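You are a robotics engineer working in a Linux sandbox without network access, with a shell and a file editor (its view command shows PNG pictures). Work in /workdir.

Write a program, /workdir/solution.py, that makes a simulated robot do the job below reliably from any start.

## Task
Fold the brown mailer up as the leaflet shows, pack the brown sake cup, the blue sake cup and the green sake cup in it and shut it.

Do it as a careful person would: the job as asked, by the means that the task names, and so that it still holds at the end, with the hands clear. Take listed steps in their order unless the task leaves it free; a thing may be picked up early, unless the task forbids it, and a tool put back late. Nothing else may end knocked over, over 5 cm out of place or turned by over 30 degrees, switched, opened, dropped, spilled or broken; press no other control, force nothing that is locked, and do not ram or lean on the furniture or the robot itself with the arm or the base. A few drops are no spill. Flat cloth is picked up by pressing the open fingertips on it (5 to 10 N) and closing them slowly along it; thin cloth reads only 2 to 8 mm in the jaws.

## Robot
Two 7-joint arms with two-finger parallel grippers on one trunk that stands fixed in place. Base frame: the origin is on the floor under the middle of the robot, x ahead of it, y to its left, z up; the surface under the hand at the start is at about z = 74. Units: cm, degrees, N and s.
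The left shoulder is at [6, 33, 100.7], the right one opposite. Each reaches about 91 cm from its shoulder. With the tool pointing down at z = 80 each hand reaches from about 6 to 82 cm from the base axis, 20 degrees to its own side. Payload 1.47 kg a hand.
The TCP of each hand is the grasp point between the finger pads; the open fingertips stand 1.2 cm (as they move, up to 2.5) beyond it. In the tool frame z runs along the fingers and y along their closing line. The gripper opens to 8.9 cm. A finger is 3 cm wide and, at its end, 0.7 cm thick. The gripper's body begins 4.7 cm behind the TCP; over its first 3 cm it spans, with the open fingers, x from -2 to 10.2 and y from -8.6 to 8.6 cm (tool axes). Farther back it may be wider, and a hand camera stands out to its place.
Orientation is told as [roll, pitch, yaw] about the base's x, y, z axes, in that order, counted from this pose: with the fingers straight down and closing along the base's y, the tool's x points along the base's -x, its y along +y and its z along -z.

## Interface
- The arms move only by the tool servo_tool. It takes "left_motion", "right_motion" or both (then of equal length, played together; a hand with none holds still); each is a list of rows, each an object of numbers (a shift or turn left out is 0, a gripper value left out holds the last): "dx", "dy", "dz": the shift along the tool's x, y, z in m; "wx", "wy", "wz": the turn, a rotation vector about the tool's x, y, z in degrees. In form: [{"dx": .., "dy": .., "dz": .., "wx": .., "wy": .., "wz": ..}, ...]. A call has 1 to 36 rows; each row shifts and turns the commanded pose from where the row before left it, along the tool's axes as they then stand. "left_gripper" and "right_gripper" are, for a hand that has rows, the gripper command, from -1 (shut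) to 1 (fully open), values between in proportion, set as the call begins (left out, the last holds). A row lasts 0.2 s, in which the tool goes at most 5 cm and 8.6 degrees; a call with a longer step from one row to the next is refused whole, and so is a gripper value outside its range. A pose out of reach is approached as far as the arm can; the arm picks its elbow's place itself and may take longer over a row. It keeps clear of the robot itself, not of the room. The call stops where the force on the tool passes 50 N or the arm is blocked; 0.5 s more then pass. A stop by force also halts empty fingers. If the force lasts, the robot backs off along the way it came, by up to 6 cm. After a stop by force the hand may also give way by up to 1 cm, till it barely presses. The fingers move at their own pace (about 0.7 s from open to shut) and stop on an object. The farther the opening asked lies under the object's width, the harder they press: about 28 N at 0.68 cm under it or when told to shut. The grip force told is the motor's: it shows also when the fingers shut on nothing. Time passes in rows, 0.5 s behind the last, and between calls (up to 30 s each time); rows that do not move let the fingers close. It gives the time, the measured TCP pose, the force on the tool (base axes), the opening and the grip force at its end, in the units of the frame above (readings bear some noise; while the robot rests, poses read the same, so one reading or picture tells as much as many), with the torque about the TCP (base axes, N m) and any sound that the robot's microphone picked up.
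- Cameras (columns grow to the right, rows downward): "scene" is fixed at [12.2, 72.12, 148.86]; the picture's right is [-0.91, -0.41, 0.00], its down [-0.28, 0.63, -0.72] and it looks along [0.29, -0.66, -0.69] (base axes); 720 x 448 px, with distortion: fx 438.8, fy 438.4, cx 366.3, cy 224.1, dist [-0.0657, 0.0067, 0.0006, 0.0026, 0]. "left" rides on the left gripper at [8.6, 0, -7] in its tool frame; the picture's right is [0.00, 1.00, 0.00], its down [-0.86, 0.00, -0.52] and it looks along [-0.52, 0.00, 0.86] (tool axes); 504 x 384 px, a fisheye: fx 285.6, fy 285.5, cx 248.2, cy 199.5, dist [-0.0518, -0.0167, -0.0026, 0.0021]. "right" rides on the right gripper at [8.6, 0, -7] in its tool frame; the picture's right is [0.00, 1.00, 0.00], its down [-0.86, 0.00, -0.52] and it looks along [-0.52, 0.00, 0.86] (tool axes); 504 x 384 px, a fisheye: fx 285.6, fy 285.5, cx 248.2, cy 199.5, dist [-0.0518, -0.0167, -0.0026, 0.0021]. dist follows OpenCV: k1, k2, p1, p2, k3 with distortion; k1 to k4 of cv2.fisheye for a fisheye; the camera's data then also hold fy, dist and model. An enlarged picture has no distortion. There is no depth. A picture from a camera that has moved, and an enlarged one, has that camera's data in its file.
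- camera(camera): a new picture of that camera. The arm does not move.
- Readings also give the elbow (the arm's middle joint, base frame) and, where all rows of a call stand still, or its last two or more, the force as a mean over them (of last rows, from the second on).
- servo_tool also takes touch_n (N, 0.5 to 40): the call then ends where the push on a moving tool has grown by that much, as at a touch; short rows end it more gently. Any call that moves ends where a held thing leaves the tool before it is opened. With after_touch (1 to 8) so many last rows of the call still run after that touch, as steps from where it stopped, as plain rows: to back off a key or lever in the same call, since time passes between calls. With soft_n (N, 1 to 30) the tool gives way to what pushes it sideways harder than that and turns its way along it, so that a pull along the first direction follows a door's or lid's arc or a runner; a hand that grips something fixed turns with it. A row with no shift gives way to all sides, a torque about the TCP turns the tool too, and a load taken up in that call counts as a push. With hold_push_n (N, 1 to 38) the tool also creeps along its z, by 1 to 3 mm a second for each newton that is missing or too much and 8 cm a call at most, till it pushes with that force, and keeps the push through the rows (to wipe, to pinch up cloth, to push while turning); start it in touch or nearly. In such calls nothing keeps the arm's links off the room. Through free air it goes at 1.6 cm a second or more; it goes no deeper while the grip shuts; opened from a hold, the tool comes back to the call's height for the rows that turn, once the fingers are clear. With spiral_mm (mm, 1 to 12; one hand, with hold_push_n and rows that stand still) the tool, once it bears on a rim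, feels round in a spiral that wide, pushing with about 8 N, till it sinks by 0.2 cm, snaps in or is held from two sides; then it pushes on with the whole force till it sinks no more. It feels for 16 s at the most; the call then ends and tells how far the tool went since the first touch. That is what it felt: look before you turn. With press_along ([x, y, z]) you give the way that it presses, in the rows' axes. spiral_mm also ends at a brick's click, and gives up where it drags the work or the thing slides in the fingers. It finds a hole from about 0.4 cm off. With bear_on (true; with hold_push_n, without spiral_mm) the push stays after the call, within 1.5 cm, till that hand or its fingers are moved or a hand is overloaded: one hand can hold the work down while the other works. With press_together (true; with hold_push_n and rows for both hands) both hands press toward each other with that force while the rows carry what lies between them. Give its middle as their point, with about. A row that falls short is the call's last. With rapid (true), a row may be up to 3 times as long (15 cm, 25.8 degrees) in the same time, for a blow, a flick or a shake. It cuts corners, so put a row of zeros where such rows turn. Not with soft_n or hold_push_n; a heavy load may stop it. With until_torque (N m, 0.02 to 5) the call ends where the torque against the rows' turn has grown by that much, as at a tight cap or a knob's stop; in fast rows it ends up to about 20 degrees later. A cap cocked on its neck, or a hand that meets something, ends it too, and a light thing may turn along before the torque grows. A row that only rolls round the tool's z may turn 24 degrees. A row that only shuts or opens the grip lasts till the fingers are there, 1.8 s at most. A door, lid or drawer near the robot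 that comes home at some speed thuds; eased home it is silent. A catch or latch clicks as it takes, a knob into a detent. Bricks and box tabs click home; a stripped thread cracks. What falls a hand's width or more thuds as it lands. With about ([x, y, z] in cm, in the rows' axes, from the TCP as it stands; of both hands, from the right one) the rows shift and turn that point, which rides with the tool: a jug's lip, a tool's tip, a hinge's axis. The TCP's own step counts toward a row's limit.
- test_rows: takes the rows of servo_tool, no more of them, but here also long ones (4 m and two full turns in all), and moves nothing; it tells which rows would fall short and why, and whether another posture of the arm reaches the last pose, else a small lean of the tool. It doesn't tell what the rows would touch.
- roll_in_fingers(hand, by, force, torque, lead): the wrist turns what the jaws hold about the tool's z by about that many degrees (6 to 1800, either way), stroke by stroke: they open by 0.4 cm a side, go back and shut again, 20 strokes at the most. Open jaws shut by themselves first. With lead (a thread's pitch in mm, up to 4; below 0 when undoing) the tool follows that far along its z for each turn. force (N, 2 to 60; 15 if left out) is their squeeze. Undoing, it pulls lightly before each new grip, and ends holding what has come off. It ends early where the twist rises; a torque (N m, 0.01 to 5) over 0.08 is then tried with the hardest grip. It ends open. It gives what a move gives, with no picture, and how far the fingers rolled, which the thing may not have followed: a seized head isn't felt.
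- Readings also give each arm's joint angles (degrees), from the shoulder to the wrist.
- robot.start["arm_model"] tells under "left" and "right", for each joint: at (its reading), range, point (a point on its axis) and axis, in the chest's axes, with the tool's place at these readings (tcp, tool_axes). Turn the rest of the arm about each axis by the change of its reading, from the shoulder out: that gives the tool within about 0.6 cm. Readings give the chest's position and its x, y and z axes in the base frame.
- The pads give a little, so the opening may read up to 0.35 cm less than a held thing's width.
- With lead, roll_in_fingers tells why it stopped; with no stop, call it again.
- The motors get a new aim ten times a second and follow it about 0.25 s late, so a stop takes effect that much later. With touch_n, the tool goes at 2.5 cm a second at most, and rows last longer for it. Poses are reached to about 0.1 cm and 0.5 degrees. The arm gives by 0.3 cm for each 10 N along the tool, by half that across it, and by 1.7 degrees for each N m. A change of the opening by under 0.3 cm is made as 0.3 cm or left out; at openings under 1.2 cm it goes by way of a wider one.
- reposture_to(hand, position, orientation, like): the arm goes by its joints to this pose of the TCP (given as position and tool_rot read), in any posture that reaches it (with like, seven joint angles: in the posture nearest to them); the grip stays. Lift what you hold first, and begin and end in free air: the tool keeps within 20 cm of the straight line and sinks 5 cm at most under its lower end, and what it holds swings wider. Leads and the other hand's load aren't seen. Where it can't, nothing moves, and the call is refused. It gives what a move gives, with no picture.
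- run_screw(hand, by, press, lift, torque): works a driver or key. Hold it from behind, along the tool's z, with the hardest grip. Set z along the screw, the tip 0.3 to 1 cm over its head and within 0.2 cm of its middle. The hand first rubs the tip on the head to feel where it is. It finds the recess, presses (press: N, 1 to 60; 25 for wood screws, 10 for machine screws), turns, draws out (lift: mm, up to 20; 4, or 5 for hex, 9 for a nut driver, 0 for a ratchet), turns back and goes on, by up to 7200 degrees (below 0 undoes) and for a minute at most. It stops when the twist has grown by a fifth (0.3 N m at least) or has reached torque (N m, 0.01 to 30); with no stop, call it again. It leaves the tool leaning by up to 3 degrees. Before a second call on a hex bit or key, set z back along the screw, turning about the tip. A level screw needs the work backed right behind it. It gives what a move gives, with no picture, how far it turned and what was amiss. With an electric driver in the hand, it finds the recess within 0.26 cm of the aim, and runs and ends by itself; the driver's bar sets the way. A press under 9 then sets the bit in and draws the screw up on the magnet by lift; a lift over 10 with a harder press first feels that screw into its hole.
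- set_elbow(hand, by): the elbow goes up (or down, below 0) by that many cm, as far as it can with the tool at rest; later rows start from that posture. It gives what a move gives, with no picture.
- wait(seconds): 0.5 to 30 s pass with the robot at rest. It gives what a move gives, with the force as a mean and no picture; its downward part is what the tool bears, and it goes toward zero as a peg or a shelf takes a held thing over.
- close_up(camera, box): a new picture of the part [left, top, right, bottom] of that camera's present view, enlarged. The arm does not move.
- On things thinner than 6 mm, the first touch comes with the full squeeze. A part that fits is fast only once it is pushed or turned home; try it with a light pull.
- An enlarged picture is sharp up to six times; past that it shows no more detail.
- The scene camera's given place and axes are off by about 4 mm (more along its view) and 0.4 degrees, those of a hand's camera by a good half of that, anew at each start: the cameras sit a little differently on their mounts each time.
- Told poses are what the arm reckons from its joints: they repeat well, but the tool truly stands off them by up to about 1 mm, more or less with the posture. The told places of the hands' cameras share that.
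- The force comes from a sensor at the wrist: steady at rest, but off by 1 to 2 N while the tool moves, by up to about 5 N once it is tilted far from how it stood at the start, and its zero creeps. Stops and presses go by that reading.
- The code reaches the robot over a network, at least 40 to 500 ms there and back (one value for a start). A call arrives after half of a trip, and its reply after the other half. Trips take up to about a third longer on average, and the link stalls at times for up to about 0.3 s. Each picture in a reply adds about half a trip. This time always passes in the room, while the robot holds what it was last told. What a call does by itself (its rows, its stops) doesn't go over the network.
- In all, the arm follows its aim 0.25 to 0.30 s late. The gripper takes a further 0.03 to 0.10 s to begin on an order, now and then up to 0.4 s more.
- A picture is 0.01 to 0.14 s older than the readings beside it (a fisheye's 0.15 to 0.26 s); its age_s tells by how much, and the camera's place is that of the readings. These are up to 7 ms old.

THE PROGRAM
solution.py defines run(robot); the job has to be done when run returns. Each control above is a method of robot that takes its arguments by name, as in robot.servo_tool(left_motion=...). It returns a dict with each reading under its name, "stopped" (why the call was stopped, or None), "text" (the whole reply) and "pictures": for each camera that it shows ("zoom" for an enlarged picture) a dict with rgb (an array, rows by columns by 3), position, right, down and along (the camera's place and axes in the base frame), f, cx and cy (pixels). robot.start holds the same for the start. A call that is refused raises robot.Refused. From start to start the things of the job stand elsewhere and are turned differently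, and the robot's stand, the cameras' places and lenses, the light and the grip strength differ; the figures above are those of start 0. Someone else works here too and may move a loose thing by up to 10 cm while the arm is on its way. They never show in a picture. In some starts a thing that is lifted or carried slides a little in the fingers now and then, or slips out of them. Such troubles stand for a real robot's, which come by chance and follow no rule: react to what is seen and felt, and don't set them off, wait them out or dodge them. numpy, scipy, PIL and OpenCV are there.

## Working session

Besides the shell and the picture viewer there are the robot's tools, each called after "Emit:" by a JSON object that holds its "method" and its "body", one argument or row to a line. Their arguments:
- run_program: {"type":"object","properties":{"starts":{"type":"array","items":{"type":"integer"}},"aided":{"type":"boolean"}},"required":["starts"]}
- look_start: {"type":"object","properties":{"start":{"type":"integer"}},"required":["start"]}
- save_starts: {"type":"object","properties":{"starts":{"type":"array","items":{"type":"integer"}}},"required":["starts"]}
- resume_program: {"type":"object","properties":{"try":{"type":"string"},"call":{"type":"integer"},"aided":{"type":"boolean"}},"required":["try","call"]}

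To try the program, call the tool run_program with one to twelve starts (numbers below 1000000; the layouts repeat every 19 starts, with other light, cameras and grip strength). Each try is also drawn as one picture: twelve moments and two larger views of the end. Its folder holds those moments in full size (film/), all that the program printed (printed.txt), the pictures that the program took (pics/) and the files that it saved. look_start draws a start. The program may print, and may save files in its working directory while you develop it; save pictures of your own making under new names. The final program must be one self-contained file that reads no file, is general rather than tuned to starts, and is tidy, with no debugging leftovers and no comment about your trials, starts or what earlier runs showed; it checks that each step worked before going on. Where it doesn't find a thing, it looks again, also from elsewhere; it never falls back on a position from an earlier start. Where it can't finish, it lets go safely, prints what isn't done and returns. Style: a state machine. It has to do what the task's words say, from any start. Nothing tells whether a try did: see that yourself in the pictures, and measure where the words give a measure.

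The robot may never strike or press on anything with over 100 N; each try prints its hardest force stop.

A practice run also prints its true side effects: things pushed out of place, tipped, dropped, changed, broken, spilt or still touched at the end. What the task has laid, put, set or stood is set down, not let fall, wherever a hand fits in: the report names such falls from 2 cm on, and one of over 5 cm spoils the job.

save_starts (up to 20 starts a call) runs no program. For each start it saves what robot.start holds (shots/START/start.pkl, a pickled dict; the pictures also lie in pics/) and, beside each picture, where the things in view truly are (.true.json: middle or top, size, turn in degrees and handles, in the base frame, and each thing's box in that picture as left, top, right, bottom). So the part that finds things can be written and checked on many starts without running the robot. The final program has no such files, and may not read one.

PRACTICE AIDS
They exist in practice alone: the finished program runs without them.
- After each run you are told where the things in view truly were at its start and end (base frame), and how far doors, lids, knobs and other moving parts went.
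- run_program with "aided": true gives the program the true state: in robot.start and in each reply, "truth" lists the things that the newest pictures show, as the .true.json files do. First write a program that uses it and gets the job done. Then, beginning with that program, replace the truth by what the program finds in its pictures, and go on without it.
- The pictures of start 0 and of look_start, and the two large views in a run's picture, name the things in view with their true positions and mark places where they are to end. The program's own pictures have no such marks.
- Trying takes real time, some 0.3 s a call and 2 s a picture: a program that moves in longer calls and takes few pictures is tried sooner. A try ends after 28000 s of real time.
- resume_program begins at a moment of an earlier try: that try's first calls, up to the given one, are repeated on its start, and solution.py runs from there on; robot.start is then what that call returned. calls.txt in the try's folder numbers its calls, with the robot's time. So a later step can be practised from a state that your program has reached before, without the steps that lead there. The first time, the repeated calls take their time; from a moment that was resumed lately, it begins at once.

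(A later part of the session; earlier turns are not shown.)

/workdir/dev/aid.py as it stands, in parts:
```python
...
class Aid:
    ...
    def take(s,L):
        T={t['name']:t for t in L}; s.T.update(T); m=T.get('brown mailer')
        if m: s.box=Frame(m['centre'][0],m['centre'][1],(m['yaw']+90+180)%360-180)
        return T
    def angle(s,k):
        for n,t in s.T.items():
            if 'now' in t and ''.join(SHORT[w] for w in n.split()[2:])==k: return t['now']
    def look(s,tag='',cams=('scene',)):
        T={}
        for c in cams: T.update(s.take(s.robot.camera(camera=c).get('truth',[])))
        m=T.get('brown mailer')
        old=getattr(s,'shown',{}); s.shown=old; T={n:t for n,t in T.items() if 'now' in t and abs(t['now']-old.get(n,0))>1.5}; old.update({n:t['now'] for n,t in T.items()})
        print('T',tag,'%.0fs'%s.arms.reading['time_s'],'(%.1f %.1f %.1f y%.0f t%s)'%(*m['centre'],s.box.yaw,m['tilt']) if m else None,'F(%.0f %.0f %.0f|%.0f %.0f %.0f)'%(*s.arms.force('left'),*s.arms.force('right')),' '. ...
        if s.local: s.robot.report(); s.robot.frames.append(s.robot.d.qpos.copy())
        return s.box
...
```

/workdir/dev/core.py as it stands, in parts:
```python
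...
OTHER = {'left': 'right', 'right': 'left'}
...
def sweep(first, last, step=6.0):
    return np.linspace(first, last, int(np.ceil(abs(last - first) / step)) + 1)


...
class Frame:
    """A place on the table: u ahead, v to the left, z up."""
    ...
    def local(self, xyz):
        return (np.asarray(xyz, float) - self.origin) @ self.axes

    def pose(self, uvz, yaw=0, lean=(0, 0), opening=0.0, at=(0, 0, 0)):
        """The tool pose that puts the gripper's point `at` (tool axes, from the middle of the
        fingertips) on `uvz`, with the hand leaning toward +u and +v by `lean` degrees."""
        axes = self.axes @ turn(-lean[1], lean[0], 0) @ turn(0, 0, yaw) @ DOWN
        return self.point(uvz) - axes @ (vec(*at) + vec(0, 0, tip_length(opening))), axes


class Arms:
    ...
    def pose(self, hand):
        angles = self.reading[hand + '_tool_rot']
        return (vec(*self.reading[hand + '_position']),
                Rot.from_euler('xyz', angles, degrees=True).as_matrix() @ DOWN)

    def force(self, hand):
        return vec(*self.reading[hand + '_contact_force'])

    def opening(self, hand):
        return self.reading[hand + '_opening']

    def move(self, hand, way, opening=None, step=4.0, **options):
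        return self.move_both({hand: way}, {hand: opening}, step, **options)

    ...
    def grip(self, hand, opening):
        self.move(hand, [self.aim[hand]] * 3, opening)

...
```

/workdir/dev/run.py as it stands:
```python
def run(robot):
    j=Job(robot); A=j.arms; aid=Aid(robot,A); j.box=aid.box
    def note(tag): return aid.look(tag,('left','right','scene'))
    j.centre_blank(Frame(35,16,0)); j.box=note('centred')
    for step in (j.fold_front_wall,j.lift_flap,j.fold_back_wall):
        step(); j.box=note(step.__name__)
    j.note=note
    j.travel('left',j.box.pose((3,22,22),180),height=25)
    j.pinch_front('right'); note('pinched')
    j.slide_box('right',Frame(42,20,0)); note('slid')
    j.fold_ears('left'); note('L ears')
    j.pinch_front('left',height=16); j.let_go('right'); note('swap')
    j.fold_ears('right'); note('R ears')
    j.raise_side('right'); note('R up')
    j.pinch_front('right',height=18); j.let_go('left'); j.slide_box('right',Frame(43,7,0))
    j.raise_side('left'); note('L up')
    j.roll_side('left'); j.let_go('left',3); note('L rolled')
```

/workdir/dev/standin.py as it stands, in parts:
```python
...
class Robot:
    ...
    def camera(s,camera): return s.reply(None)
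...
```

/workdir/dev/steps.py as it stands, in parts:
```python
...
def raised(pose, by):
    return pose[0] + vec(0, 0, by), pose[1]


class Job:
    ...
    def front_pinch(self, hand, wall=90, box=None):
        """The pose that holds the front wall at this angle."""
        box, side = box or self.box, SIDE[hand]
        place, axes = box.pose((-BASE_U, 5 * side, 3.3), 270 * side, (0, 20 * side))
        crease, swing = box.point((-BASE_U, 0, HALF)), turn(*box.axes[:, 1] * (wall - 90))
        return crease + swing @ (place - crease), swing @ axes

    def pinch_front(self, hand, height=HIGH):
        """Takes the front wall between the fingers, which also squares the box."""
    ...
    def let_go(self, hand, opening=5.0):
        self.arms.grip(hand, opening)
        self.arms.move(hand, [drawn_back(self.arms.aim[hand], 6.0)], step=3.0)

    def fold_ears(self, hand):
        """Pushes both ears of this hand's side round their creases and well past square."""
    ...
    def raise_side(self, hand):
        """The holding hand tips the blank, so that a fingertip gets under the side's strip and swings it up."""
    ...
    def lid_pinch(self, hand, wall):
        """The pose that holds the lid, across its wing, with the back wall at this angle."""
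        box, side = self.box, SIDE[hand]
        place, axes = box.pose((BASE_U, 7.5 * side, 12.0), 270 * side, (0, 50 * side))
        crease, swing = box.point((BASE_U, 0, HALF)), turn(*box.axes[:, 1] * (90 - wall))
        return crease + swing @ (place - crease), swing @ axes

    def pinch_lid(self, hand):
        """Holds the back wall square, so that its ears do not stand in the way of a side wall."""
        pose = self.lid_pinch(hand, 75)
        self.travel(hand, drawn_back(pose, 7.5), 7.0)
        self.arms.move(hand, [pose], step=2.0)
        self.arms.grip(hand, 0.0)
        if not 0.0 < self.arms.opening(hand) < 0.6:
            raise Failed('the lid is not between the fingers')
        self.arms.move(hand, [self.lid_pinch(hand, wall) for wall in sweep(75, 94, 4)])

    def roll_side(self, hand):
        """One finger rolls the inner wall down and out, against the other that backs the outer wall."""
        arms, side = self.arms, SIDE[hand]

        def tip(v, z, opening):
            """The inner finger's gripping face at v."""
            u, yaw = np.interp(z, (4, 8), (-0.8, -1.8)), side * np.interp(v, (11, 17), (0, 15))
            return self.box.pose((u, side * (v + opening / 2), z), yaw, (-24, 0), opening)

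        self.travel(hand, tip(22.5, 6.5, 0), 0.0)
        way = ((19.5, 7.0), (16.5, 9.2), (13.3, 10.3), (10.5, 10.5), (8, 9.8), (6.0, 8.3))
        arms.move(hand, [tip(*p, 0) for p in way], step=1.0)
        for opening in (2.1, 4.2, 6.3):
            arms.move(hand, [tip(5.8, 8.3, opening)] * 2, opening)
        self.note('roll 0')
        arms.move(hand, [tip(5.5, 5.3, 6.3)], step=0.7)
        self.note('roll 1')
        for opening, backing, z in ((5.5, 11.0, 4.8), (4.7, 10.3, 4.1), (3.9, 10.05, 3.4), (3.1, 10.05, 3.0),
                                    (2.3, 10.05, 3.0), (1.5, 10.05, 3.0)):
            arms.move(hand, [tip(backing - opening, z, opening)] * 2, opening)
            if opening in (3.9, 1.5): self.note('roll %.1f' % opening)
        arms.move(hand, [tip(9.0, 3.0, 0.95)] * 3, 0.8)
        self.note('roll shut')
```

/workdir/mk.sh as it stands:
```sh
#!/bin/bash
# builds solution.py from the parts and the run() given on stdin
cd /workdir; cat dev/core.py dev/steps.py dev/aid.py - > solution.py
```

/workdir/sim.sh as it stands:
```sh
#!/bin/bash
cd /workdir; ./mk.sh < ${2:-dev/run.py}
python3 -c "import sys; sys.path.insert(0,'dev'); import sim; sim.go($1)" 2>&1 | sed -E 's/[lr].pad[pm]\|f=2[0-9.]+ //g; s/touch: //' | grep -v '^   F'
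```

View /workdir/runs/026_start0/film.png

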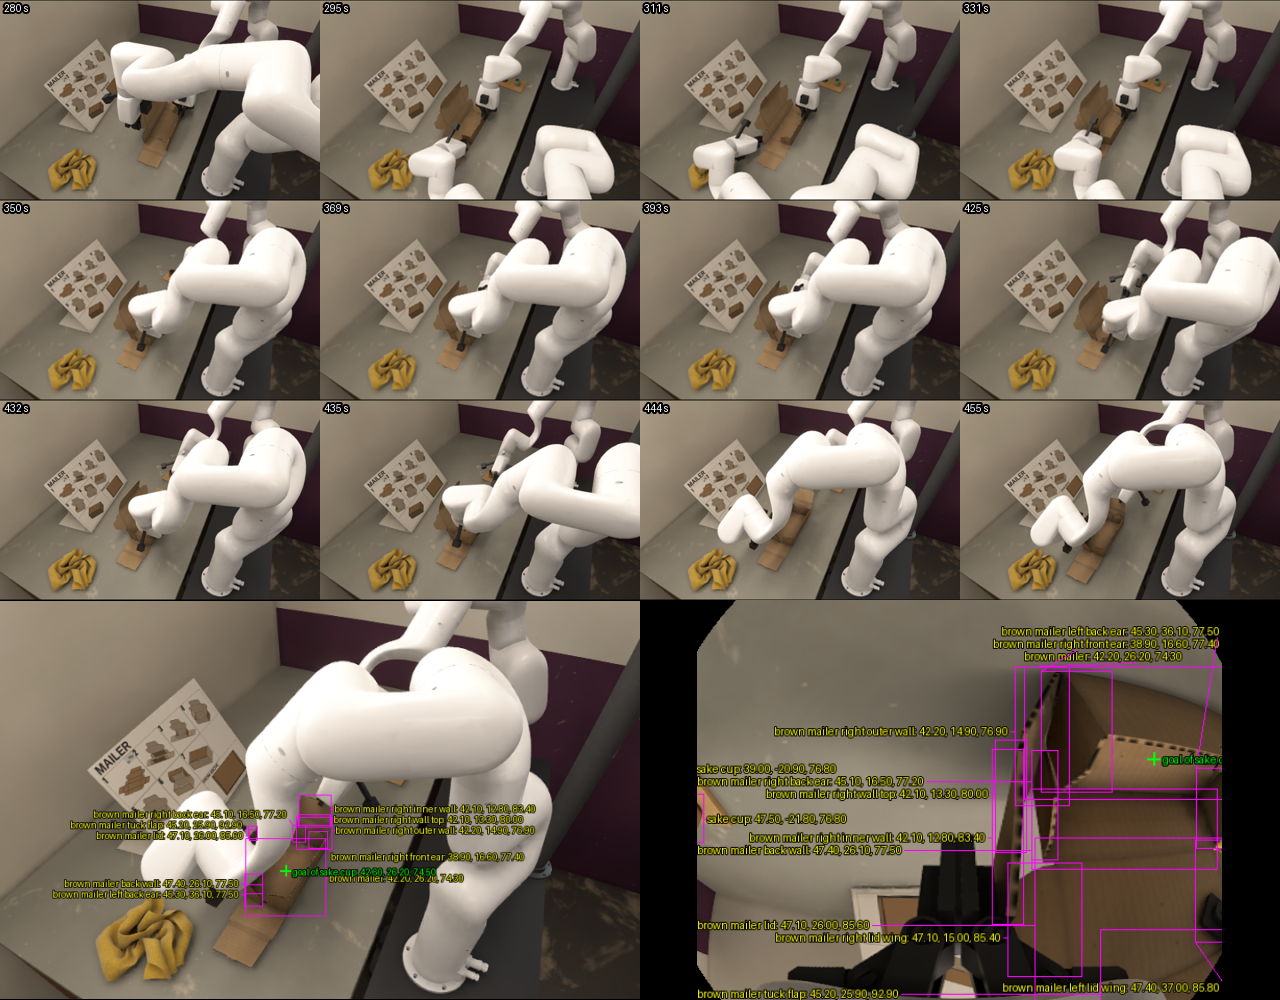

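```bash
cd /workdir && cat > /tmp/r.py <<'E'
def run(robot):
    j=Job(robot); A=j.arms; aid=Aid(robot,A); j.box=Frame(42,20,0); side=-1
    def tip(v, z, opening=0):
        u, yaw = np.interp(z, (4, 8), (-0.8, -1.8)), side * np.interp(v, (11, 17), (0, 15))
        return j.box.pose((u, side * (v + opening / 2), z), yaw, (-24, 0), opening)
    A.aim['right']=tip(22.5,6.5)
    print(A.reading['left_elbow'],A.reading['right_elbow'],A.reading['left_position'])
    A.move('right',[tip(19.5,7),tip(16.5,9.2)],step=1.0)
    for v in np.arange(15.5,7,-1.0):
        A.move('right',[tip(v,np.interp(v,(6,8,10.5,13.3,16.5),(8.3,9.8,10.5,10.3,9.2)))],step=1.0)
        p,R=A.pose('right'); print(v,np.round(j.box.local(p+2.43*R[:,2]),1),A.reading['right_ft_torque'],A.reading['left_position'],end=' ')
        aid.look('',('right',))
        if np.linalg.norm(A.force('right'))>12: break
    aid.look('end',('left','scene'))
E
./mk.sh < /tmp/r.py
```

```text
(no output)
```

Emit:
{"method": "resume_program", "body": {
  "try": "026_start0",
  "call": 207,
  "aided": true
}}

```text
start 0: the program ran to its end; ended at 457 s after 9 calls; force stops 0; side effects: cup box lid is still touched; cup box left dust is still touched; cup box right inner is still touched; cup box does not stay where it was left; picture: runs/027_start0/film.png
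truly, at the start (base frame, cm): brown mailer middle [34.2, 15.7, 74.1], turned -75.0 degrees; sake cup middle [47.5, -21.8, 76.8], turned -96.0 degrees; brown mailer inside top [34.6, 15.8, 74.3], turned -75.0 degrees; sake cup middle [39.0, -20.9, 76.8], turned -96.0 degrees; sake cup middle [30.6, -19.9, 76.8], turned -96.0 degrees; brown mailer right back ear middle [45.1, 6.4, 74.1], turned to 0.0 degrees (shut 90.0, open 0.0); brown mailer back wall middle [42.2, 17.8, 74.1], turned to -0.0 degrees (shut 90.0, open 0.0); brown mailer right lid wing middle [52.9, 9.3, 74.1], turned to 0.0 degrees (shut 90.0, open 0.0); brown mailer lid middle [50.1, 19.9, 74.1], turned to -0.0 degrees (shut 90.0, open 0.0); brown mailer right outer wall middle [37.6, 3.1, 74.1], turned to -0.0 degrees (shut 90.0, open 0.0); order board middle [39.0, -20.9, 74.4], turned -96.0 degrees; brown mailer right wall top middle [38.5, -0.3, 74.1], turned to -0.0 degrees (shut 90.0, open 0.0); brown mailer right inner wall middle [39.4, -3.5, 74.1], turned to -0.0 degrees (shut 90.0, open 0.0); brown mailer tuck flap middle [57.6, 22.0, 74.1], turned to -0.0 degrees (shut 90.0, open 0.0); brown mailer right front ear middle [29.4, 2.2, 74.1], turned to -0.0 degrees (shut 90.0, open 0.0); brown mailer front wall middle [26.2, 13.5, 74.1], turned to 0.0 degrees (shut 90.0, open 0.0)
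truly, at the end (base frame, cm): brown mailer middle [41.4, 21.5, 74.6], turned -93.0 degrees; sake cup middle [47.5, -21.8, 76.8], turned -96.0 degrees; brown mailer inside top [41.8, 21.5, 74.7], turned -93.0 degrees; sake cup middle [39.0, -20.9, 76.8], turned -96.0 degrees; sake cup middle [30.6, -19.9, 76.8], turned -96.0 degrees; brown mailer left lid wing middle [46.6, 32.2, 85.7], turned to 4.2 degrees (shut 90.0, open 0.0); brown mailer right inner wall middle [41.3, 7.5, 83.4], turned to 9.7 degrees (shut 90.0, open 0.0); brown mailer right wall top middle [41.1, 8.2, 80.1], turned to 12.2 degrees (shut 90.0, open 0.0); brown mailer right lid wing middle [46.0, 10.2, 85.4], turned to -4.9 degrees (shut 90.0, open 0.0); brown mailer lid middle [46.3, 21.2, 85.6], turned to 4.5 degrees (shut 90.0, open 0.0); brown mailer right outer wall middle [41.0, 10.0, 77.1], turned to 58.2 degrees (shut 90.0, open 0.0); brown mailer left back ear middle [44.8, 31.3, 77.4], turned to 77.7 degrees (shut 90.0, open 0.0); brown mailer right front ear middle [37.9, 12.0, 77.9], turned to 86.3 degrees (shut 90.0, open 0.0); brown mailer tuck flap middle [44.3, 21.2, 92.8], turned to 30.3 degrees (shut 90.0, open 0.0); brown mailer right back ear middle [43.9, 11.8, 77.2], turned to 88.3 degrees (shut 90.0, open 0.0); brown mailer left front ear middle [38.8, 31.3, 78.1], turned to 83.7 degrees (shut 90.0, open 0.0)
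truly, parts that move: brown mailer right back ear turns from 90 (shut) to 0 (open) degrees: 0 at the start, 0 to 88.4 on the way, 88.3 at the end; brown mailer back wall turns from 90 (shut) to 0 (open) degrees: -0 at the start, -0 to 91.4 on the way, 91.4 at the end; brown mailer right lid wing turns from 90 (shut) to 0 (open) degrees: 0 at the start, -4.9 to 0.1 on the way, -4.9 at the end; brown mailer lid turns from 90 (shut) to 0 (open) degrees: -0 at the start, -0 to 4.5 on the way, 4.5 at the end; brown mailer right outer wall turns from 90 (shut) to 0 (open) degrees: -0 at the start, -0 to 63.4 on the way, 58.2 at the end; brown mailer right wall top turns from 90 (shut) to 0 (open) degrees: -0 at the start, -0 to 12.2 on the way, 12.2 at the end; brown mailer right inner wall turns from 90 (shut) to 0 (open) degrees: -0 at the start, -0 to 9.7 on the way, 9.7 at the end; brown mailer tuck flap turns from 90 (shut) to 0 (open) degrees: -0 at the start, -0 to 30.3 on the way, 30.3 at the end
[15.21, 32.39, 129.01] [12.0, -28.5, 129.51] [46.14, 29.33, 87.43]
15.5 [ -1.8 -15.8   9.4] [0.09, 0.09, 0.06] [46.23, 29.67, 87.48] T  454s (41.6 20.4 74.2 y-1 t0) F(2 5 1|-1 -6 0) Lbe=78 Lfe=84 lid=3 Rbe=88 Rfe=86 Rin=4 Rout=62 Rtop=9 tuck=30
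14.5 [ -1.7 -15.1   9.6] [0.1, 0.1, 0.11] [46.32, 30.06, 87.56] T  455s (41.5 20.9 74.4 y-2 t2) F(2 11 1|-2 -12 -0) Llidw=2 Rin=7 Rlidw=-4 Rout=60 Rtop=10
13.5 [ -1.7 -14.5   9.8] [0.15, 0.14, 0.19] [46.43, 30.5, 87.66] T  457s (41.4 21.5 74.6 y-3 t3) F(4 18 1|-3 -18 -0) Llidw=4 lid=4 Rin=9
T end 457s (41.4 21.5 74.6 y-3 t4) F(4 18 1|-3 -18 -0) Rout=58 Rtop=12
```

```bash
cd /workdir
python3 - <<'E'
s=open('/workdir/dev/steps.py').read()
s=s.replace("sweep(75, 94, 4)","sweep(75, 83, 4)")
s=s.replace('''    def roll_side(self, hand):''','''    def roll_side(self, hand, by_lid=False):''')
s=s.replace('''        way = ((19.5, 7.0), (16.5, 9.2), (13.3, 10.3), (10.5, 10.5), (8, 9.8), (6.0, 8.3))
        arms.move(hand, [tip(*p, 0) for p in way], step=1.0)
''','''        arms.move(hand, [tip(*p, 0) for p in ((19.5, 7.0), (16.5, 9.2), (13.3, 10.3), (11.8, 10.4))], step=1.0)
        if by_lid:
            arms.move(OTHER[hand], [self.lid_pinch(OTHER[hand], wall) for wall in (85, 87.5, 90)])
        self.note('upright')
        arms.move(hand, [tip(*p, 0) for p in ((10.5, 10.5), (8, 9.8), (6.0, 8.3))], step=1.0)
''')
open('/workdir/dev/steps.py','w').write(s)
E
cat > /tmp/r.py <<'E'
def run(robot):
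    j=Job(robot); A=j.arms; aid=Aid(robot,A); j.box=Frame(42,20,0)
    def note(tag): return aid.look(tag,('left','right','scene'))
    if aid.local:
        j.pinch_front('right'); j.fold_ears('left'); j.pinch_front('left',height=16); j.let_go('right'); j.fold_ears('right'); j.raise_side('right')
    else: A.aim['left']=j.front_pinch('left')
    j.note=note
    j.let_go('left')
    j.pinch_lid('left'); note('lid')
    j.roll_side('right',True); j.let_go('right',3); note('R rolled')
E
./sim.sh "ctr=(42,20),yaw=0,preset={'f':88,'b':80,'tuck':30},views=None" /tmp/r.py | tail -n +3 | sed -E 's/l.pad[pm]\|L?lidw?=[0-9.]+ //g'
```

```text
T upright 86s (41.3 20.4 74.1 y-0 t0) F(0 1 3|0 -1 0) b=83 f=84 Rbe=88 Rfe=88 Rin=5 Rout=81 Rtop=7
   r.ribp|Rin=1.4 r.linkp|Rin=1.0 | gap 10.0 Fmax 3 
T roll 0 90s (41.2 20.4 74.1 y-0 t0) F(-0 1 3|-0 0 2) Rin=12 Rout=86 Rtop=70
   r.ribp|Rin=2.3 r.padp|Rin=4.2 | gap 10.0 Fmax 4 
T roll 1 91s (41.3 20.4 74.1 y-0 t0) F(-1 1 3|-0 0 2) Rin=33 Rout=87 Rtop=87
   r.padp|Rin=3.4 | gap 9.9 Fmax 4 
T roll 3.9 93s (41.4 20.3 74.1 y0 t0) F(-1 -1 2|1 1 2) Rin=56
   r.padp|Rin=3.1 r.padm|Rout=2.4 | gap 9.9 Fmax 3 
T roll 1.5 95s (41.4 20.3 74.2 y0 t0) F(-0 -1 2|0 2 0) Rin=86 Rtop=89
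   r.padm|Rout=5.5 r.padp|Rin=3.5 | gap 10.0 Fmax 3 
   click R [89. 89. 87.]
T roll shut 96s (41.4 20.2 74.2 y0 t0) F(-0 -2 2|0 2 0) b=85 Rbe=89 Rin=92 Rout=89
   r.padm|Rout=6.2 r.padp|Rin=9.4 | gap 10.0 Fmax 4 
T R rolled 98s (41.4 20.3 74.2 y0 t0) F(-0 -1 2|0 0 -0) 
   | gap 10.0 Fmax 0 
```

Emit:
{"method": "resume_program", "body": {
  "try": "024_start0",
  "call": 191,
  "aided": true
}}

```text
start 0: the program ran to its end; ended at 479 s after 47 calls; force stops 0; side effects: cup box lid is still touched; cup box left dust is still touched; cup box right inner is still touched; picture: runs/028_start0/film.png
truly, at the start (base frame, cm): brown mailer middle [34.2, 15.7, 74.1], turned -75.0 degrees; sake cup middle [47.5, -21.8, 76.8], turned -96.0 degrees; brown mailer inside top [34.6, 15.8, 74.3], turned -75.0 degrees; sake cup middle [39.0, -20.9, 76.8], turned -96.0 degrees; sake cup middle [30.6, -19.9, 76.8], turned -96.0 degrees; brown mailer right back ear middle [45.1, 6.4, 74.1], turned to 0.0 degrees (shut 90.0, open 0.0); brown mailer back wall middle [42.2, 17.8, 74.1], turned to -0.0 degrees (shut 90.0, open 0.0); brown mailer right lid wing middle [52.9, 9.3, 74.1], turned to 0.0 degrees (shut 90.0, open 0.0); brown mailer lid middle [50.1, 19.9, 74.1], turned to -0.0 degrees (shut 90.0, open 0.0); brown mailer right outer wall middle [37.6, 3.1, 74.1], turned to -0.0 degrees (shut 90.0, open 0.0); order board middle [39.0, -20.9, 74.4], turned -96.0 degrees; brown mailer right wall top middle [38.5, -0.3, 74.1], turned to -0.0 degrees (shut 90.0, open 0.0); brown mailer right inner wall middle [39.4, -3.5, 74.1], turned to -0.0 degrees (shut 90.0, open 0.0); brown mailer tuck flap middle [57.6, 22.0, 74.1], turned to -0.0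 degrees (shut 90.0, open 0.0); brown mailer right front ear middle [29.4, 2.2, 74.1], turned to -0.0 degrees (shut 90.0, open 0.0); brown mailer front wall middle [26.2, 13.5, 74.1], turned to 0.0 degrees (shut 90.0, open 0.0)
truly, at the end (base frame, cm): brown mailer middle [41.7, 20.0, 74.2], turned -90.0 degrees; sake cup middle [47.5, -21.8, 76.8], turned -96.0 degrees; brown mailer inside top [42.1, 20.0, 74.3], turned -90.0 degrees; sake cup middle [39.0, -20.9, 76.8], turned -96.0 degrees; sake cup middle [30.6, -19.9, 76.8], turned -96.0 degrees; brown mailer left lid wing middle [47.1, 31.0, 85.4], turned to -0.0 degrees (shut 90.0, open 0.0); brown mailer right inner wall middle [41.7, 9.5, 80.9], turned to 51.6 degrees (shut 90.0, open 0.0); brown mailer right front ear middle [38.4, 10.4, 77.4], turned to 86.4 degrees (shut 90.0, open 0.0); brown mailer right wall top middle [41.7, 6.5, 79.5], turned to 55.7 degrees (shut 90.0, open 0.0); brown mailer right outer wall middle [41.7, 8.3, 76.7], turned to 53.0 degrees (shut 90.0, open 0.0); brown mailer right lid wing middle [47.1, 9.0, 85.4], turned to 0.1 degrees (shut 90.0, open 0.0); brown mailer lid middle [47.1, 20.0, 85.4], turned to 1.8 degrees (shut 90.0, open 0.0); brown mailer right back ear middle [44.7, 10.3, 77.2], turned to 84.9 degrees (shut 90.0, open 0.0); brown mailer left back ear middle [44.7, 30.0, 77.2], turned to 77.7 degrees (shut 90.0, open 0.0); brown mailer tuck flap middle [45.7, 20.0, 92.8], turned to 30.3 degrees (shut 90.0, open 0.0); brown mailer front wall middle [36.2, 20.0, 77.3], turned to 83.8 degrees (shut 90.0, open 0.0)
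truly, parts that move: brown mailer right back ear turns from 90 (shut) to 0 (open) degrees: 0 at the start, 0 to 90 on the way, 84.9 at the end; brown mailer back wall turns from 90 (shut) to 0 (open) degrees: -0 at the start, -0 to 89.6 on the way, 89.1 at the end; brown mailer right lid wing turns from 90 (shut) to 0 (open) degrees: 0 at the start, 0 to 0.1 on the way, 0.1 at the end; brown mailer lid turns from 90 (shut) to 0 (open) degrees: -0 at the start, -0 to 1.9 on the way, 1.8 at the end; brown mailer right outer wall turns from 90 (shut) to 0 (open) degrees: -0 at the start, -0 to 90.4 on the way, 53 at the end; brown mailer right wall top turns from 90 (shut) to 0 (open) degrees: -0 at the start, -0 to 96 on the way, 55.7 at the end; brown mailer right inner wall turns from 90 (shut) to 0 (open) degrees: -0 at the start, -0 to 98.8 on the way, 51.6 at the end; brown mailer tuck flap turns from 90 (shut) to 0 (open) degrees: -0 at the start, -0 to 30.3 on the way, 30.3 at the end
T lid 442s (41.8 20.0 74.2 y0 t0) F(0 0 -0|1 -0 1) b=81 Lbe=78 Lfe=84 lid=2 Rfe=86 Rout=50 Rtop=6 tuck=30
T upright 454s (41.7 20.0 74.2 y0 t0) F(1 0 1|0 -1 0) Rbe=89 Rfe=88 Rin=2 Rout=83 Rtop=8
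T roll 0 461s (41.7 20.0 74.2 y0 t0) F(1 -1 2|1 -0 2) f=84 Rin=9 Rout=90 Rtop=67
T roll 1 463s (41.8 20.0 74.1 y0 t0) F(2 0 1|0 -1 3) Rfe=90 Rin=21 Rtop=92
T roll 3.9 467s (41.9 20.0 74.1 y0 t0) F(1 1 2|0 -0 3) b=89 Rin=44 Rtop=95
T roll 1.5 472s (41.9 19.9 74.2 y0 t0) F(0 -2 0|1 0 2) Rin=81 Rtop=85
T roll shut 474s (41.9 19.9 74.2 y0 t0) F(0 -2 1|2 0 3) Rin=99 Rtop=74
T R rolled 478s (41.7 20.0 74.2 y0 t0) F(1 0 0|1 -0 1) Rbe=85 Rfe=86 Rin=52 Rout=53 Rtop=56
```

```bash
cd /workdir
python3 - <<'E'
s=open('/workdir/dev/steps.py').read()
s=s.replace("return self.box.pose((u, side * (v + opening / 2), z), yaw, (-24, 0), opening)","return self.box.pose((u, side * (v + opening / 2), z), yaw, (np.interp(z, (3, 8), (-10, -24)), 0), opening)")
a=s.index("        for opening, backing, z in ((5.5")
s=s[:a]+'''        for opening, backing, z in ((5.5, 11.0, 4.8), (4.7, 10.3, 4.1), (3.9, 10.05, 3.4), (3.1, 10.05, 2.6),
                                    (2.3, 10.05, 1.9), (1.6, 10.05, 1.5)):
            arms.move(hand, [tip(backing - opening, z, opening)] * 2, opening)
            if opening in (3.9, 1.6): self.note('roll %.1f' % opening)
        arms.move(hand, [tip(9.0, 1.5, 0.95)] * 3, 0.0)
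        self.note('roll shut')
'''
open('/workdir/dev/steps.py','w').write(s)
E
./sim.sh "ctr=(42,20),yaw=0,preset={'f':88,'b':80,'tuck':30},views=None" /tmp/r.py | tail -n +5 | sed -E 's/l.pad[pm]\|L?lidw?=[0-9.]+ //g'; tail -46 runs/028_start0/calls.txt | grep servo | tr '\n' ';'
```

```text
T roll 0 90s (41.2 20.4 74.1 y-0 t0) F(-0 1 3|-0 0 2) Rin=12 Rout=86 Rtop=70
   r.ribp|Rin=2.3 r.padp|Rin=4.2 | gap 10.0 Fmax 4 
T roll 1 91s (41.2 20.4 74.1 y-0 t0) F(-1 1 3|-1 0 2) Rin=32 Rtop=86
   r.padp|Rin=3.4 | gap 9.5 Fmax 4 
T roll 3.9 93s (41.3 20.3 74.1 y0 t0) F(-1 -1 2|0 1 2) Rin=53 Rout=88 Rtop=88
   r.padp|Rin=3.1 | gap 9.2 Fmax 3 
   click R [89. 89. 87.]
T roll 1.6 95s (41.4 20.4 74.1 y0 t0) F(-0 -0 2|0 0 -0) Rbe=89 Rin=89
   r.padm|Rout=5.0 r.padp|Rin=2.3 | gap 10.0 Fmax 4 
T roll shut 96s (41.5 20.3 74.1 y0 t0) F(-0 -2 2|1 2 1) b=85 lid=4 Rtop=91
   r.padp|Rin=35.8 r.padm|Rout=31.0 | gap 10.0 Fmax 3 
T R rolled 98s (41.5 20.3 74.2 y0 t0) F(-0 -1 2|0 0 -0) 
   r.padm|Rout=32.4 r.padp|Rin=34.2 | gap 10.0 Fmax 6 
193 433.7 s servo_tool;194 436.8 s servo_tool;195 438.3 s servo_tool;196 440.2 s servo_tool;197 441.5 s servo_tool;201 449.2 s servo_tool;202 452.7 s servo_tool;203 453.9 s servo_tool;207 456.9 s servo_tool;208 458.0 s servo_tool;209 459.1 s servo_tool;210 460.9 s servo_tool;214 463.3 s servo_tool;218 465.1 s servo_tool;219 466.1 s servo_tool;220 467.2 s servo_tool;224 469.0 s servo_tool;225 470.6 s servo_tool;226 472.3 s servo_tool;230 474.2 s servo_tool;234 476.4 s servo_tool;235 477.8 s servo_tool;
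```

Emit:
{"method": "resume_program", "body": {
  "try": "024_start0",
  "call": 191,
  "aided": true
}}

```text
start 0: the program ran to its end; ended at 477 s after 47 calls; force stops 0; side effects: cup box lid is still touched; cup box left dust is still touched; cup box right inner is still touched; picture: runs/029_start0/film.png
truly, at the start (base frame, cm): brown mailer middle [34.2, 15.7, 74.1], turned -75.0 degrees; sake cup middle [47.5, -21.8, 76.8], turned -96.0 degrees; brown mailer inside top [34.6, 15.8, 74.3], turned -75.0 degrees; sake cup middle [39.0, -20.9, 76.8], turned -96.0 degrees; sake cup middle [30.6, -19.9, 76.8], turned -96.0 degrees; brown mailer right back ear middle [45.1, 6.4, 74.1], turned to 0.0 degrees (shut 90.0, open 0.0); brown mailer back wall middle [42.2, 17.8, 74.1], turned to -0.0 degrees (shut 90.0, open 0.0); brown mailer right lid wing middle [52.9, 9.3, 74.1], turned to 0.0 degrees (shut 90.0, open 0.0); brown mailer lid middle [50.1, 19.9, 74.1], turned to -0.0 degrees (shut 90.0, open 0.0); brown mailer right outer wall middle [37.6, 3.1, 74.1], turned to -0.0 degrees (shut 90.0, open 0.0); order board middle [39.0, -20.9, 74.4], turned -96.0 degrees; brown mailer right wall top middle [38.5, -0.3, 74.1], turned to -0.0 degrees (shut 90.0, open 0.0); brown mailer right inner wall middle [39.4, -3.5, 74.1], turned to -0.0 degrees (shut 90.0, open 0.0); brown mailer tuck flap middle [57.6, 22.0, 74.1], turned to -0.0 degrees (shut 90.0, open 0.0); brown mailer right front ear middle [29.4, 2.2, 74.1], turned to -0.0 degrees (shut 90.0, open 0.0); brown mailer front wall middle [26.2, 13.5, 74.1], turned to 0.0 degrees (shut 90.0, open 0.0)
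truly, at the end (base frame, cm): brown mailer middle [41.7, 19.9, 74.2], turned -90.0 degrees; sake cup middle [47.5, -21.8, 76.8], turned -96.0 degrees; brown mailer inside top [42.1, 19.9, 74.3], turned -90.0 degrees; sake cup middle [39.0, -20.9, 76.8], turned -96.0 degrees; sake cup middle [30.6, -19.9, 76.8], turned -96.0 degrees; brown mailer left lid wing middle [47.1, 30.9, 85.4], turned to -0.0 degrees (shut 90.0, open 0.0); brown mailer right inner wall middle [41.8, 10.8, 80.8], turned to 48.2 degrees (shut 90.0, open 0.0); brown mailer right wall top middle [41.8, 7.6, 80.1], turned to 59.2 degrees (shut 90.0, open 0.0); brown mailer right front ear middle [38.5, 10.3, 77.4], turned to 86.4 degrees (shut 90.0, open 0.0); brown mailer right outer wall middle [41.8, 8.7, 77.0], turned to 64.7 degrees (shut 90.0, open 0.0); brown mailer right lid wing middle [47.2, 8.9, 85.4], turned to 0.1 degrees (shut 90.0, open 0.0); brown mailer right back ear middle [44.8, 10.3, 77.2], turned to 86.5 degrees (shut 90.0, open 0.0); brown mailer lid middle [47.1, 19.9, 85.4], turned to 1.7 degrees (shut 90.0, open 0.0); brown mailer left back ear middle [44.7, 29.9, 77.2], turned to 77.7 degrees (shut 90.0, open 0.0); brown mailer tuck flap middle [45.8, 19.9, 92.8], turned to 30.3 degrees (shut 90.0, open 0.0); brown mailer front wall middle [36.2, 19.9, 77.3], turned to 83.8 degrees (shut 90.0, open 0.0)
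truly, parts that move: brown mailer right back ear turns from 90 (shut) to 0 (open) degrees: 0 at the start, 0 to 90 on the way, 86.5 at the end; brown mailer back wall turns from 90 (shut) to 0 (open) degrees: -0 at the start, -0 to 89.4 on the way, 89.4 at the end; brown mailer right lid wing turns from 90 (shut) to 0 (open) degrees: 0 at the start, 0 to 0.1 on the way, 0.1 at the end; brown mailer lid turns from 90 (shut) to 0 (open) degrees: -0 at the start, -0 to 2 on the way, 1.7 at the end; brown mailer right outer wall turns from 90 (shut) to 0 (open) degrees: -0 at the start, -0 to 90.4 on the way, 64.7 at the end; brown mailer right wall top turns from 90 (shut) to 0 (open) degrees: -0 at the start, -0 to 95.7 on the way, 59.2 at the end; brown mailer right inner wall turns from 90 (shut) to 0 (open) degrees: -0 at the start, -0 to 80.7 on the way, 48.2 at the end; brown mailer tuck flap turns from 90 (shut) to 0 (open) degrees: -0 at the start, -0 to 30.3 on the way, 30.3 at the end
T lid 442s (41.8 19.9 74.2 y0 t0) F(1 0 0|1 -0 1) b=81 Lbe=78 Lfe=84 Rfe=86 Rout=50 Rtop=6 tuck=30
T upright 453s (41.7 19.9 74.2 y0 t0) F(1 0 1|0 -1 0) lid=2 Rbe=89 Rfe=88 Rin=2 Rout=84
T roll 0 459s (41.7 19.9 74.2 y0 t0) F(1 -1 1|1 0 2) f=84 Rin=9 Rout=89 Rtop=69
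T roll 1 462s (41.8 19.9 74.1 y0 t0) F(1 0 2|-0 -1 3) Rfe=90 Rin=20 Rtop=92
T roll 3.9 466s (41.9 19.9 74.1 y1 t0) F(2 0 1|0 -1 3) b=89 Rin=41 Rtop=95
T roll 1.6 471s (41.9 20.0 74.2 y0 t0) F(2 3 0|-2 -2 14) Rin=71 Rtop=92
T roll shut 472s (41.9 20.0 74.2 y0 t0) F(2 3 -0|-0 1 12) lid=0 Rin=78 Rtop=88
T R rolled 477s (41.7 19.9 74.2 y0 t0) F(0 -0 2|0 -0 0) Rbe=86 Rfe=86 Rin=48 Rout=65 Rtop=59
```

```bash
cd /workdir
cat > /tmp/r.py <<'E'
def run(robot):
    j=Job(robot); A=j.arms; aid=Aid(robot,A); j.box=Frame(42,20,0); side=-1; hand='right'
    def note(tag):
        aid.take(robot.camera(camera='right').get('truth',[]))
        print(tag,'o',A.opening('right'),A.reading['right_finger_force'],np.round(A.force('right')),[aid.angle(k) for k in('Rout','Rtop','Rin')])
    def tip(v, z, opening):
        u = np.interp(z, (4, 8), (-0.8, -1.8))
        return j.box.pose((u, side * (v + opening / 2), z), 0, (np.interp(z, (3, 8), (-10, -24)), 0), opening)
    A.aim['right']=tip(10.05-3.9,3.4,3.9)
    for o,z in ((3.9,1.5),(3.0,1.6),(2.3,1.9),(1.6,2.2)):
        A.move(hand,[tip(10.05-o,z,o)]*2,o,step=0.7); note((o,z))
    for k in range(2):
        A.move(hand,[tip(9.0,2.3,0.95)]*3,0.0); note('shut')
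        A.grip(hand,0.8); note('0.8')
        A.grip(hand,1.4); note('1.4')
    A.grip(hand,3); note('3')
E
./mk.sh < /tmp/r.py
```

```text
(no output)
```

Emit:
{"method": "resume_program", "body": {
  "try": "029_start0",
  "call": 220,
  "aided": true
}}

```text
start 0: the program ran to its end; ended at 487 s after 24 calls; force stops 0; side effects: cup box lid is still touched; cup box left dust is still touched; picture: runs/030_start0/film.png
truly, at the start (base frame, cm): brown mailer middle [34.2, 15.7, 74.1], turned -75.0 degrees; sake cup middle [47.5, -21.8, 76.8], turned -96.0 degrees; brown mailer inside top [34.6, 15.8, 74.3], turned -75.0 degrees; sake cup middle [39.0, -20.9, 76.8], turned -96.0 degrees; sake cup middle [30.6, -19.9, 76.8], turned -96.0 degrees; brown mailer right back ear middle [45.1, 6.4, 74.1], turned to 0.0 degrees (shut 90.0, open 0.0); brown mailer back wall middle [42.2, 17.8, 74.1], turned to -0.0 degrees (shut 90.0, open 0.0); brown mailer right lid wing middle [52.9, 9.3, 74.1], turned to 0.0 degrees (shut 90.0, open 0.0); brown mailer lid middle [50.1, 19.9, 74.1], turned to -0.0 degrees (shut 90.0, open 0.0); brown mailer right outer wall middle [37.6, 3.1, 74.1], turned to -0.0 degrees (shut 90.0, open 0.0); order board middle [39.0, -20.9, 74.4], turned -96.0 degrees; brown mailer right wall top middle [38.5, -0.3, 74.1], turned to -0.0 degrees (shut 90.0, open 0.0); brown mailer right inner wall middle [39.4, -3.5, 74.1], turned to -0.0 degrees (shut 90.0, open 0.0); brown mailer tuck flap middle [57.6, 22.0, 74.1], turned to -0.0 degrees (shut 90.0, open 0.0); brown mailer right front ear middle [29.4, 2.2, 74.1], turned to -0.0 degrees (shut 90.0, open 0.0); brown mailer front wall middle [26.2, 13.5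, 74.1], turned to 0.0 degrees (shut 90.0, open 0.0)
truly, at the end (base frame, cm): brown mailer middle [41.8, 19.9, 74.2], turned -90.0 degrees; sake cup middle [47.5, -21.8, 76.8], turned -96.0 degrees; brown mailer inside top [42.2, 19.9, 74.3], turned -90.0 degrees; sake cup middle [39.0, -20.9, 76.8], turned -96.0 degrees; sake cup middle [30.6, -19.9, 76.8], turned -96.0 degrees; brown mailer right inner wall middle [41.8, 10.8, 77.5], turned to 99.3 degrees (shut 90.0, open 0.0); brown mailer right outer wall middle [41.8, 10.1, 77.3], turned to 89.6 degrees (shut 90.0, open 0.0); brown mailer right wall top middle [41.8, 10.4, 80.5], turned to 80.0 degrees (shut 90.0, open 0.0); brown mailer right front ear middle [38.6, 10.4, 77.4], turned to 89.4 degrees (shut 90.0, open 0.0); brown mailer left lid wing middle [47.1, 31.0, 85.4], turned to 0.2 degrees (shut 90.0, open 0.0); brown mailer right back ear middle [44.8, 10.4, 77.2], turned to 89.4 degrees (shut 90.0, open 0.0); brown mailer right lid wing middle [47.2, 8.9, 85.4], turned to 0.1 degrees (shut 90.0, open 0.0); brown mailer lid middle [47.1, 20.0, 85.4], turned to 1.1 degrees (shut 90.0, open 0.0); brown mailer left back ear middle [44.8, 29.9, 77.2], turned to 77.7 degrees (shut 90.0, open 0.0); brown mailer front wall middle [36.3, 19.9, 77.3], turned to 84.0 degrees (shut 90.0, open 0.0); brown mailer tuck flap middle [45.8, 20.0, 92.8], turned to 30.3 degrees (shut 90.0, open 0.0)
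truly, parts that move: brown mailer right back ear turns from 90 (shut) to 0 (open) degrees: 0 at the start, 0 to 90 on the way, 89.4 at the end; brown mailer back wall turns from 90 (shut) to 0 (open) degrees: -0 at the start, -0 to 89.7 on the way, 88.5 at the end; brown mailer right lid wing turns from 90 (shut) to 0 (open) degrees: 0 at the start, 0 to 0.1 on the way, 0.1 at the end; brown mailer lid turns from 90 (shut) to 0 (open) degrees: -0 at the start, -0 to 2 on the way, 1.1 at the end; brown mailer right outer wall turns from 90 (shut) to 0 (open) degrees: -0 at the start, -0 to 90.4 on the way, 89.6 at the end; brown mailer right wall top turns from 90 (shut) to 0 (open) degrees: -0 at the start, -0 to 96.2 on the way, 80 at the end; brown mailer right inner wall turns from 90 (shut) to 0 (open) degrees: -0 at the start, -0 to 110 on the way, 99.3 at the end; brown mailer tuck flap turns from 90 (shut) to 0 (open) degrees: -0 at the start, -0 to 30.3 on the way, 30.3 at the end
(3.9, 1.5) o 3.91 1.6 [ 0. -2.  3.] [90.3, 95.9, 53.0]
(3.0, 1.6) o 2.99 1.4 [-0. -1. -1.] [90.1, 96.2, 61.7]
  r 470.5 [-0.51 -8.82  1.9 ] F [ 0.2 -1.5  0.2] e0.1/0 o 2.37 stopped in row 2 (right hand): the held thing left the tool; the commanded pose is now the measured one
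(2.3, 1.9) o 2.32 1.1 [ 1. -1. -0.] [89.0, 82.4, 82.0]
  r 473.4 [-0.54 -9.14  2.27] F [ 0.3 -0.9  0.8] e0.1/0 o 1.56 stopped in row 2 (right hand): the held thing left the tool; the commanded pose is now the measured one
(1.6, 2.2) o 1.56 0.0 [ 0. -1.  1.] [89.8, 69.6, 108.8]
shut o 0.92 27.9 [ 0. -2.  0.] [90.0, 70.1, 110.0]
0.8 o 0.97 15.9 [ 1. -2.  1.] [90.0, 77.1, 103.2]
1.4 o 1.36 0.0 [ 0. -0.  0.] [89.7, 77.6, 101.6]
shut o 0.97 28.0 [ 0. -1.  0.] [90.0, 78.7, 101.7]
0.8 o 0.97 15.7 [ 1. -2.  1.] [90.0, 79.8, 100.6]
1.4 o 1.36 0.0 [ 0. -0.  0.] [89.6, 80.0, 99.3]
3 o 2.97 0.1 [ 0. -0.  0.] [89.6, 80.0, 99.3]
```

```bash
cd /workdir
tail -3 runs/030_start0/calls.txt; cat > /tmp/r.py <<'E'
def run(robot):
    j=Job(robot); A=j.arms; aid=Aid(robot,A); j.box=Frame(41.8,19.9,0); side=-1; hand='right'
    def note(tag):
        aid.take(robot.camera(camera='right').get('truth',[]))
        print(tag,'o',A.opening('right'),np.round(A.force('right')),[aid.angle(k) for k in('Rout','Rtop','Rin','f','b')],[l for l in A.reading['text'].split('\n') if 'sound' in l.lower() or 'hear' in l.lower()],[k for k in A.reading if 'sound' in k])
    A.move(hand,[raised(A.aim[hand],7)])
    P=lambda z:j.box.pose((-0.5,-9.4,z),0,(-16,0),at=(0,0,0))
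    A.move(hand,[P(8.5)]*2,0.0)
    for z in (6.9,6.5,6.2,5.9):
        A.move(hand,[P(z)],step=0.4); note(z)
    print(A.reading['text'][:1500])
    A.move(hand,[P(9)],step=1); note('up')
E
./mk.sh < /tmp/r.py
```

```text
242 485.5 s camera
243 487.1 s servo_tool
244 487.2 s camera
```

Emit:
{"method": "resume_program", "body": {
  "try": "030_start0",
  "call": 243,
  "aided": true
}}

```text
start 0: the program ran to its end; ended at 496 s after 12 calls; force stops 0; side effects: cup box lid is still touched; cup box left dust is still touched; picture: runs/031_start0/film.png
truly, at the start (base frame, cm): brown mailer middle [34.2, 15.7, 74.1], turned -75.0 degrees; sake cup middle [47.5, -21.8, 76.8], turned -96.0 degrees; brown mailer inside top [34.6, 15.8, 74.3], turned -75.0 degrees; sake cup middle [39.0, -20.9, 76.8], turned -96.0 degrees; sake cup middle [30.6, -19.9, 76.8], turned -96.0 degrees; brown mailer right back ear middle [45.1, 6.4, 74.1], turned to 0.0 degrees (shut 90.0, open 0.0); brown mailer back wall middle [42.2, 17.8, 74.1], turned to -0.0 degrees (shut 90.0, open 0.0); brown mailer right lid wing middle [52.9, 9.3, 74.1], turned to 0.0 degrees (shut 90.0, open 0.0); brown mailer lid middle [50.1, 19.9, 74.1], turned to -0.0 degrees (shut 90.0, open 0.0); brown mailer right outer wall middle [37.6, 3.1, 74.1], turned to -0.0 degrees (shut 90.0, open 0.0); order board middle [39.0, -20.9, 74.4], turned -96.0 degrees; brown mailer right wall top middle [38.5, -0.3, 74.1], turned to -0.0 degrees (shut 90.0, open 0.0); brown mailer right inner wall middle [39.4, -3.5, 74.1], turned to -0.0 degrees (shut 90.0, open 0.0); brown mailer tuck flap middle [57.6, 22.0, 74.1], turned to -0.0 degrees (shut 90.0, open 0.0); brown mailer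 right front ear middle [29.4, 2.2, 74.1], turned to -0.0 degrees (shut 90.0, open 0.0); brown mailer front wall middle [26.2, 13.5, 74.1], turned to 0.0 degrees (shut 90.0, open 0.0)
truly, at the end (base frame, cm): brown mailer middle [41.8, 19.9, 74.2], turned -90.0 degrees; sake cup middle [47.5, -21.8, 76.8], turned -96.0 degrees; brown mailer inside top [42.2, 19.9, 74.3], turned -90.0 degrees; sake cup middle [39.0, -20.9, 76.8], turned -96.0 degrees; sake cup middle [30.6, -19.9, 76.8], turned -96.0 degrees; brown mailer left lid wing middle [47.1, 31.0, 85.4], turned to 0.1 degrees (shut 90.0, open 0.0); brown mailer right wall top middle [41.8, 10.4, 80.4], turned to 93.9 degrees (shut 90.0, open 0.0); brown mailer right lid wing middle [47.2, 8.9, 85.4], turned to 0.1 degrees (shut 90.0, open 0.0); brown mailer right inner wall middle [41.8, 10.8, 77.3], turned to 85.4 degrees (shut 90.0, open 0.0); brown mailer right outer wall middle [41.8, 10.1, 77.3], turned to 89.6 degrees (shut 90.0, open 0.0); brown mailer right front ear middle [38.9, 10.4, 77.2], turned to 89.4 degrees (shut 90.0, open 0.0); brown mailer right back ear middle [44.8, 10.4, 77.2], turned to 89.4 degrees (shut 90.0, open 0.0); brown mailer lid middle [47.1, 20.0, 85.4], turned to 0.8 degrees (shut 90.0, open 0.0); brown mailer left back ear middle [44.8, 29.9, 77.2], turned to 77.7 degrees (shut 90.0, open 0.0); brown mailer tuck flap middle [45.8, 19.9, 92.9], turned to 29.4 degrees (shut 90.0, open 0.0); brown mailer front wall middle [36.6, 19.9, 77.3], turned to 88.4 degrees (shut 90.0, open 0.0)
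truly, parts that move: brown mailer right back ear turns from 90 (shut) to 0 (open) degrees: 0 at the start, 0 to 90.1 on the way, 89.4 at the end; brown mailer back wall turns from 90 (shut) to 0 (open) degrees: -0 at the start, -0 to 89.7 on the way, 88.8 at the end; brown mailer right lid wing turns from 90 (shut) to 0 (open) degrees: 0 at the start, 0 to 0.1 on the way, 0.1 at the end; brown mailer lid turns from 90 (shut) to 0 (open) degrees: -0 at the start, -0 to 1.1 on the way, 0.8 at the end; brown mailer right outer wall turns from 90 (shut) to 0 (open) degrees: -0 at the start, -0 to 90.4 on the way, 89.6 at the end; brown mailer right wall top turns from 90 (shut) to 0 (open) degrees: -0 at the start, -0 to 96.2 on the way, 93.9 at the end; brown mailer right inner wall turns from 90 (shut) to 0 (open) degrees: -0 at the start, -0 to 110 on the way, 85.4 at the end; brown mailer tuck flap turns from 90 (shut) to 0 (open) degrees: -0 at the start, -0 to 30.3 on the way, 29.4 at the end
  SOUND ['heard: click']
6.9 o 0.0 [ 0. -1.  2.] [89.6, 80.7, 98.5, 87.2, None] ['heard: click'] []
6.5 o 0.0 [ 0. -1.  7.] [90.4, 81.4, 97.9, 88.3, None] [] []
6.2 o 0.0 [-1. -2. 12.] [90.4, 87.8, 91.5, 88.3, None] [] []
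5.9 o 0.0 [-2. -5. 17.] [90.4, 93.7, 85.6, 88.3, None] [] []
time_s: 494.3
left_position: [47.06, 29.34, 87.45]
left_tool_rot: [-0.7, -49.8, -89.3]
left_contact_force: [1.1, 0.6, -0.7]
left_ft_torque: [-0.12, 0.1, -0.13]
left_opening: 0.28
left_finger_force: 25.4
left_joint angles: [29.4, 14.0, -49.4, 129.5, 57.8, 77.8, 36.8]
left_elbow: [17.0, 31.41, 128.31]
right_position: [40.64, 10.62, 83.23]
right_tool_rot: [0.3, -15.8, 0.3]
right_contact_force: [-2.2, -4.7, 16.8]
right_ft_torque: [-0.09, 0.26, 0.03]
right_opening: 0.0
right_finger_force: 22.0
right_joint angles: [28.6, 24.0, 28.0, 114.6, -38.0, 40.2, -98.0]
right_elbow: [18.99, -23.09, 125.6]
right joints allow a turn about the tool's z of: [340.0, -90.0]
chest position: [-0.03, 0.01, 100.69]
chest axes: [[1.0, 0.0, 0.0003], [0.0, 1.0, 0.0001], [-0.0003, -0.0001, 1.0]]
up o 0.0 [ 1. -0.  0.] [89.6, 93.9, 85.4, 88.4, None] [] []
```

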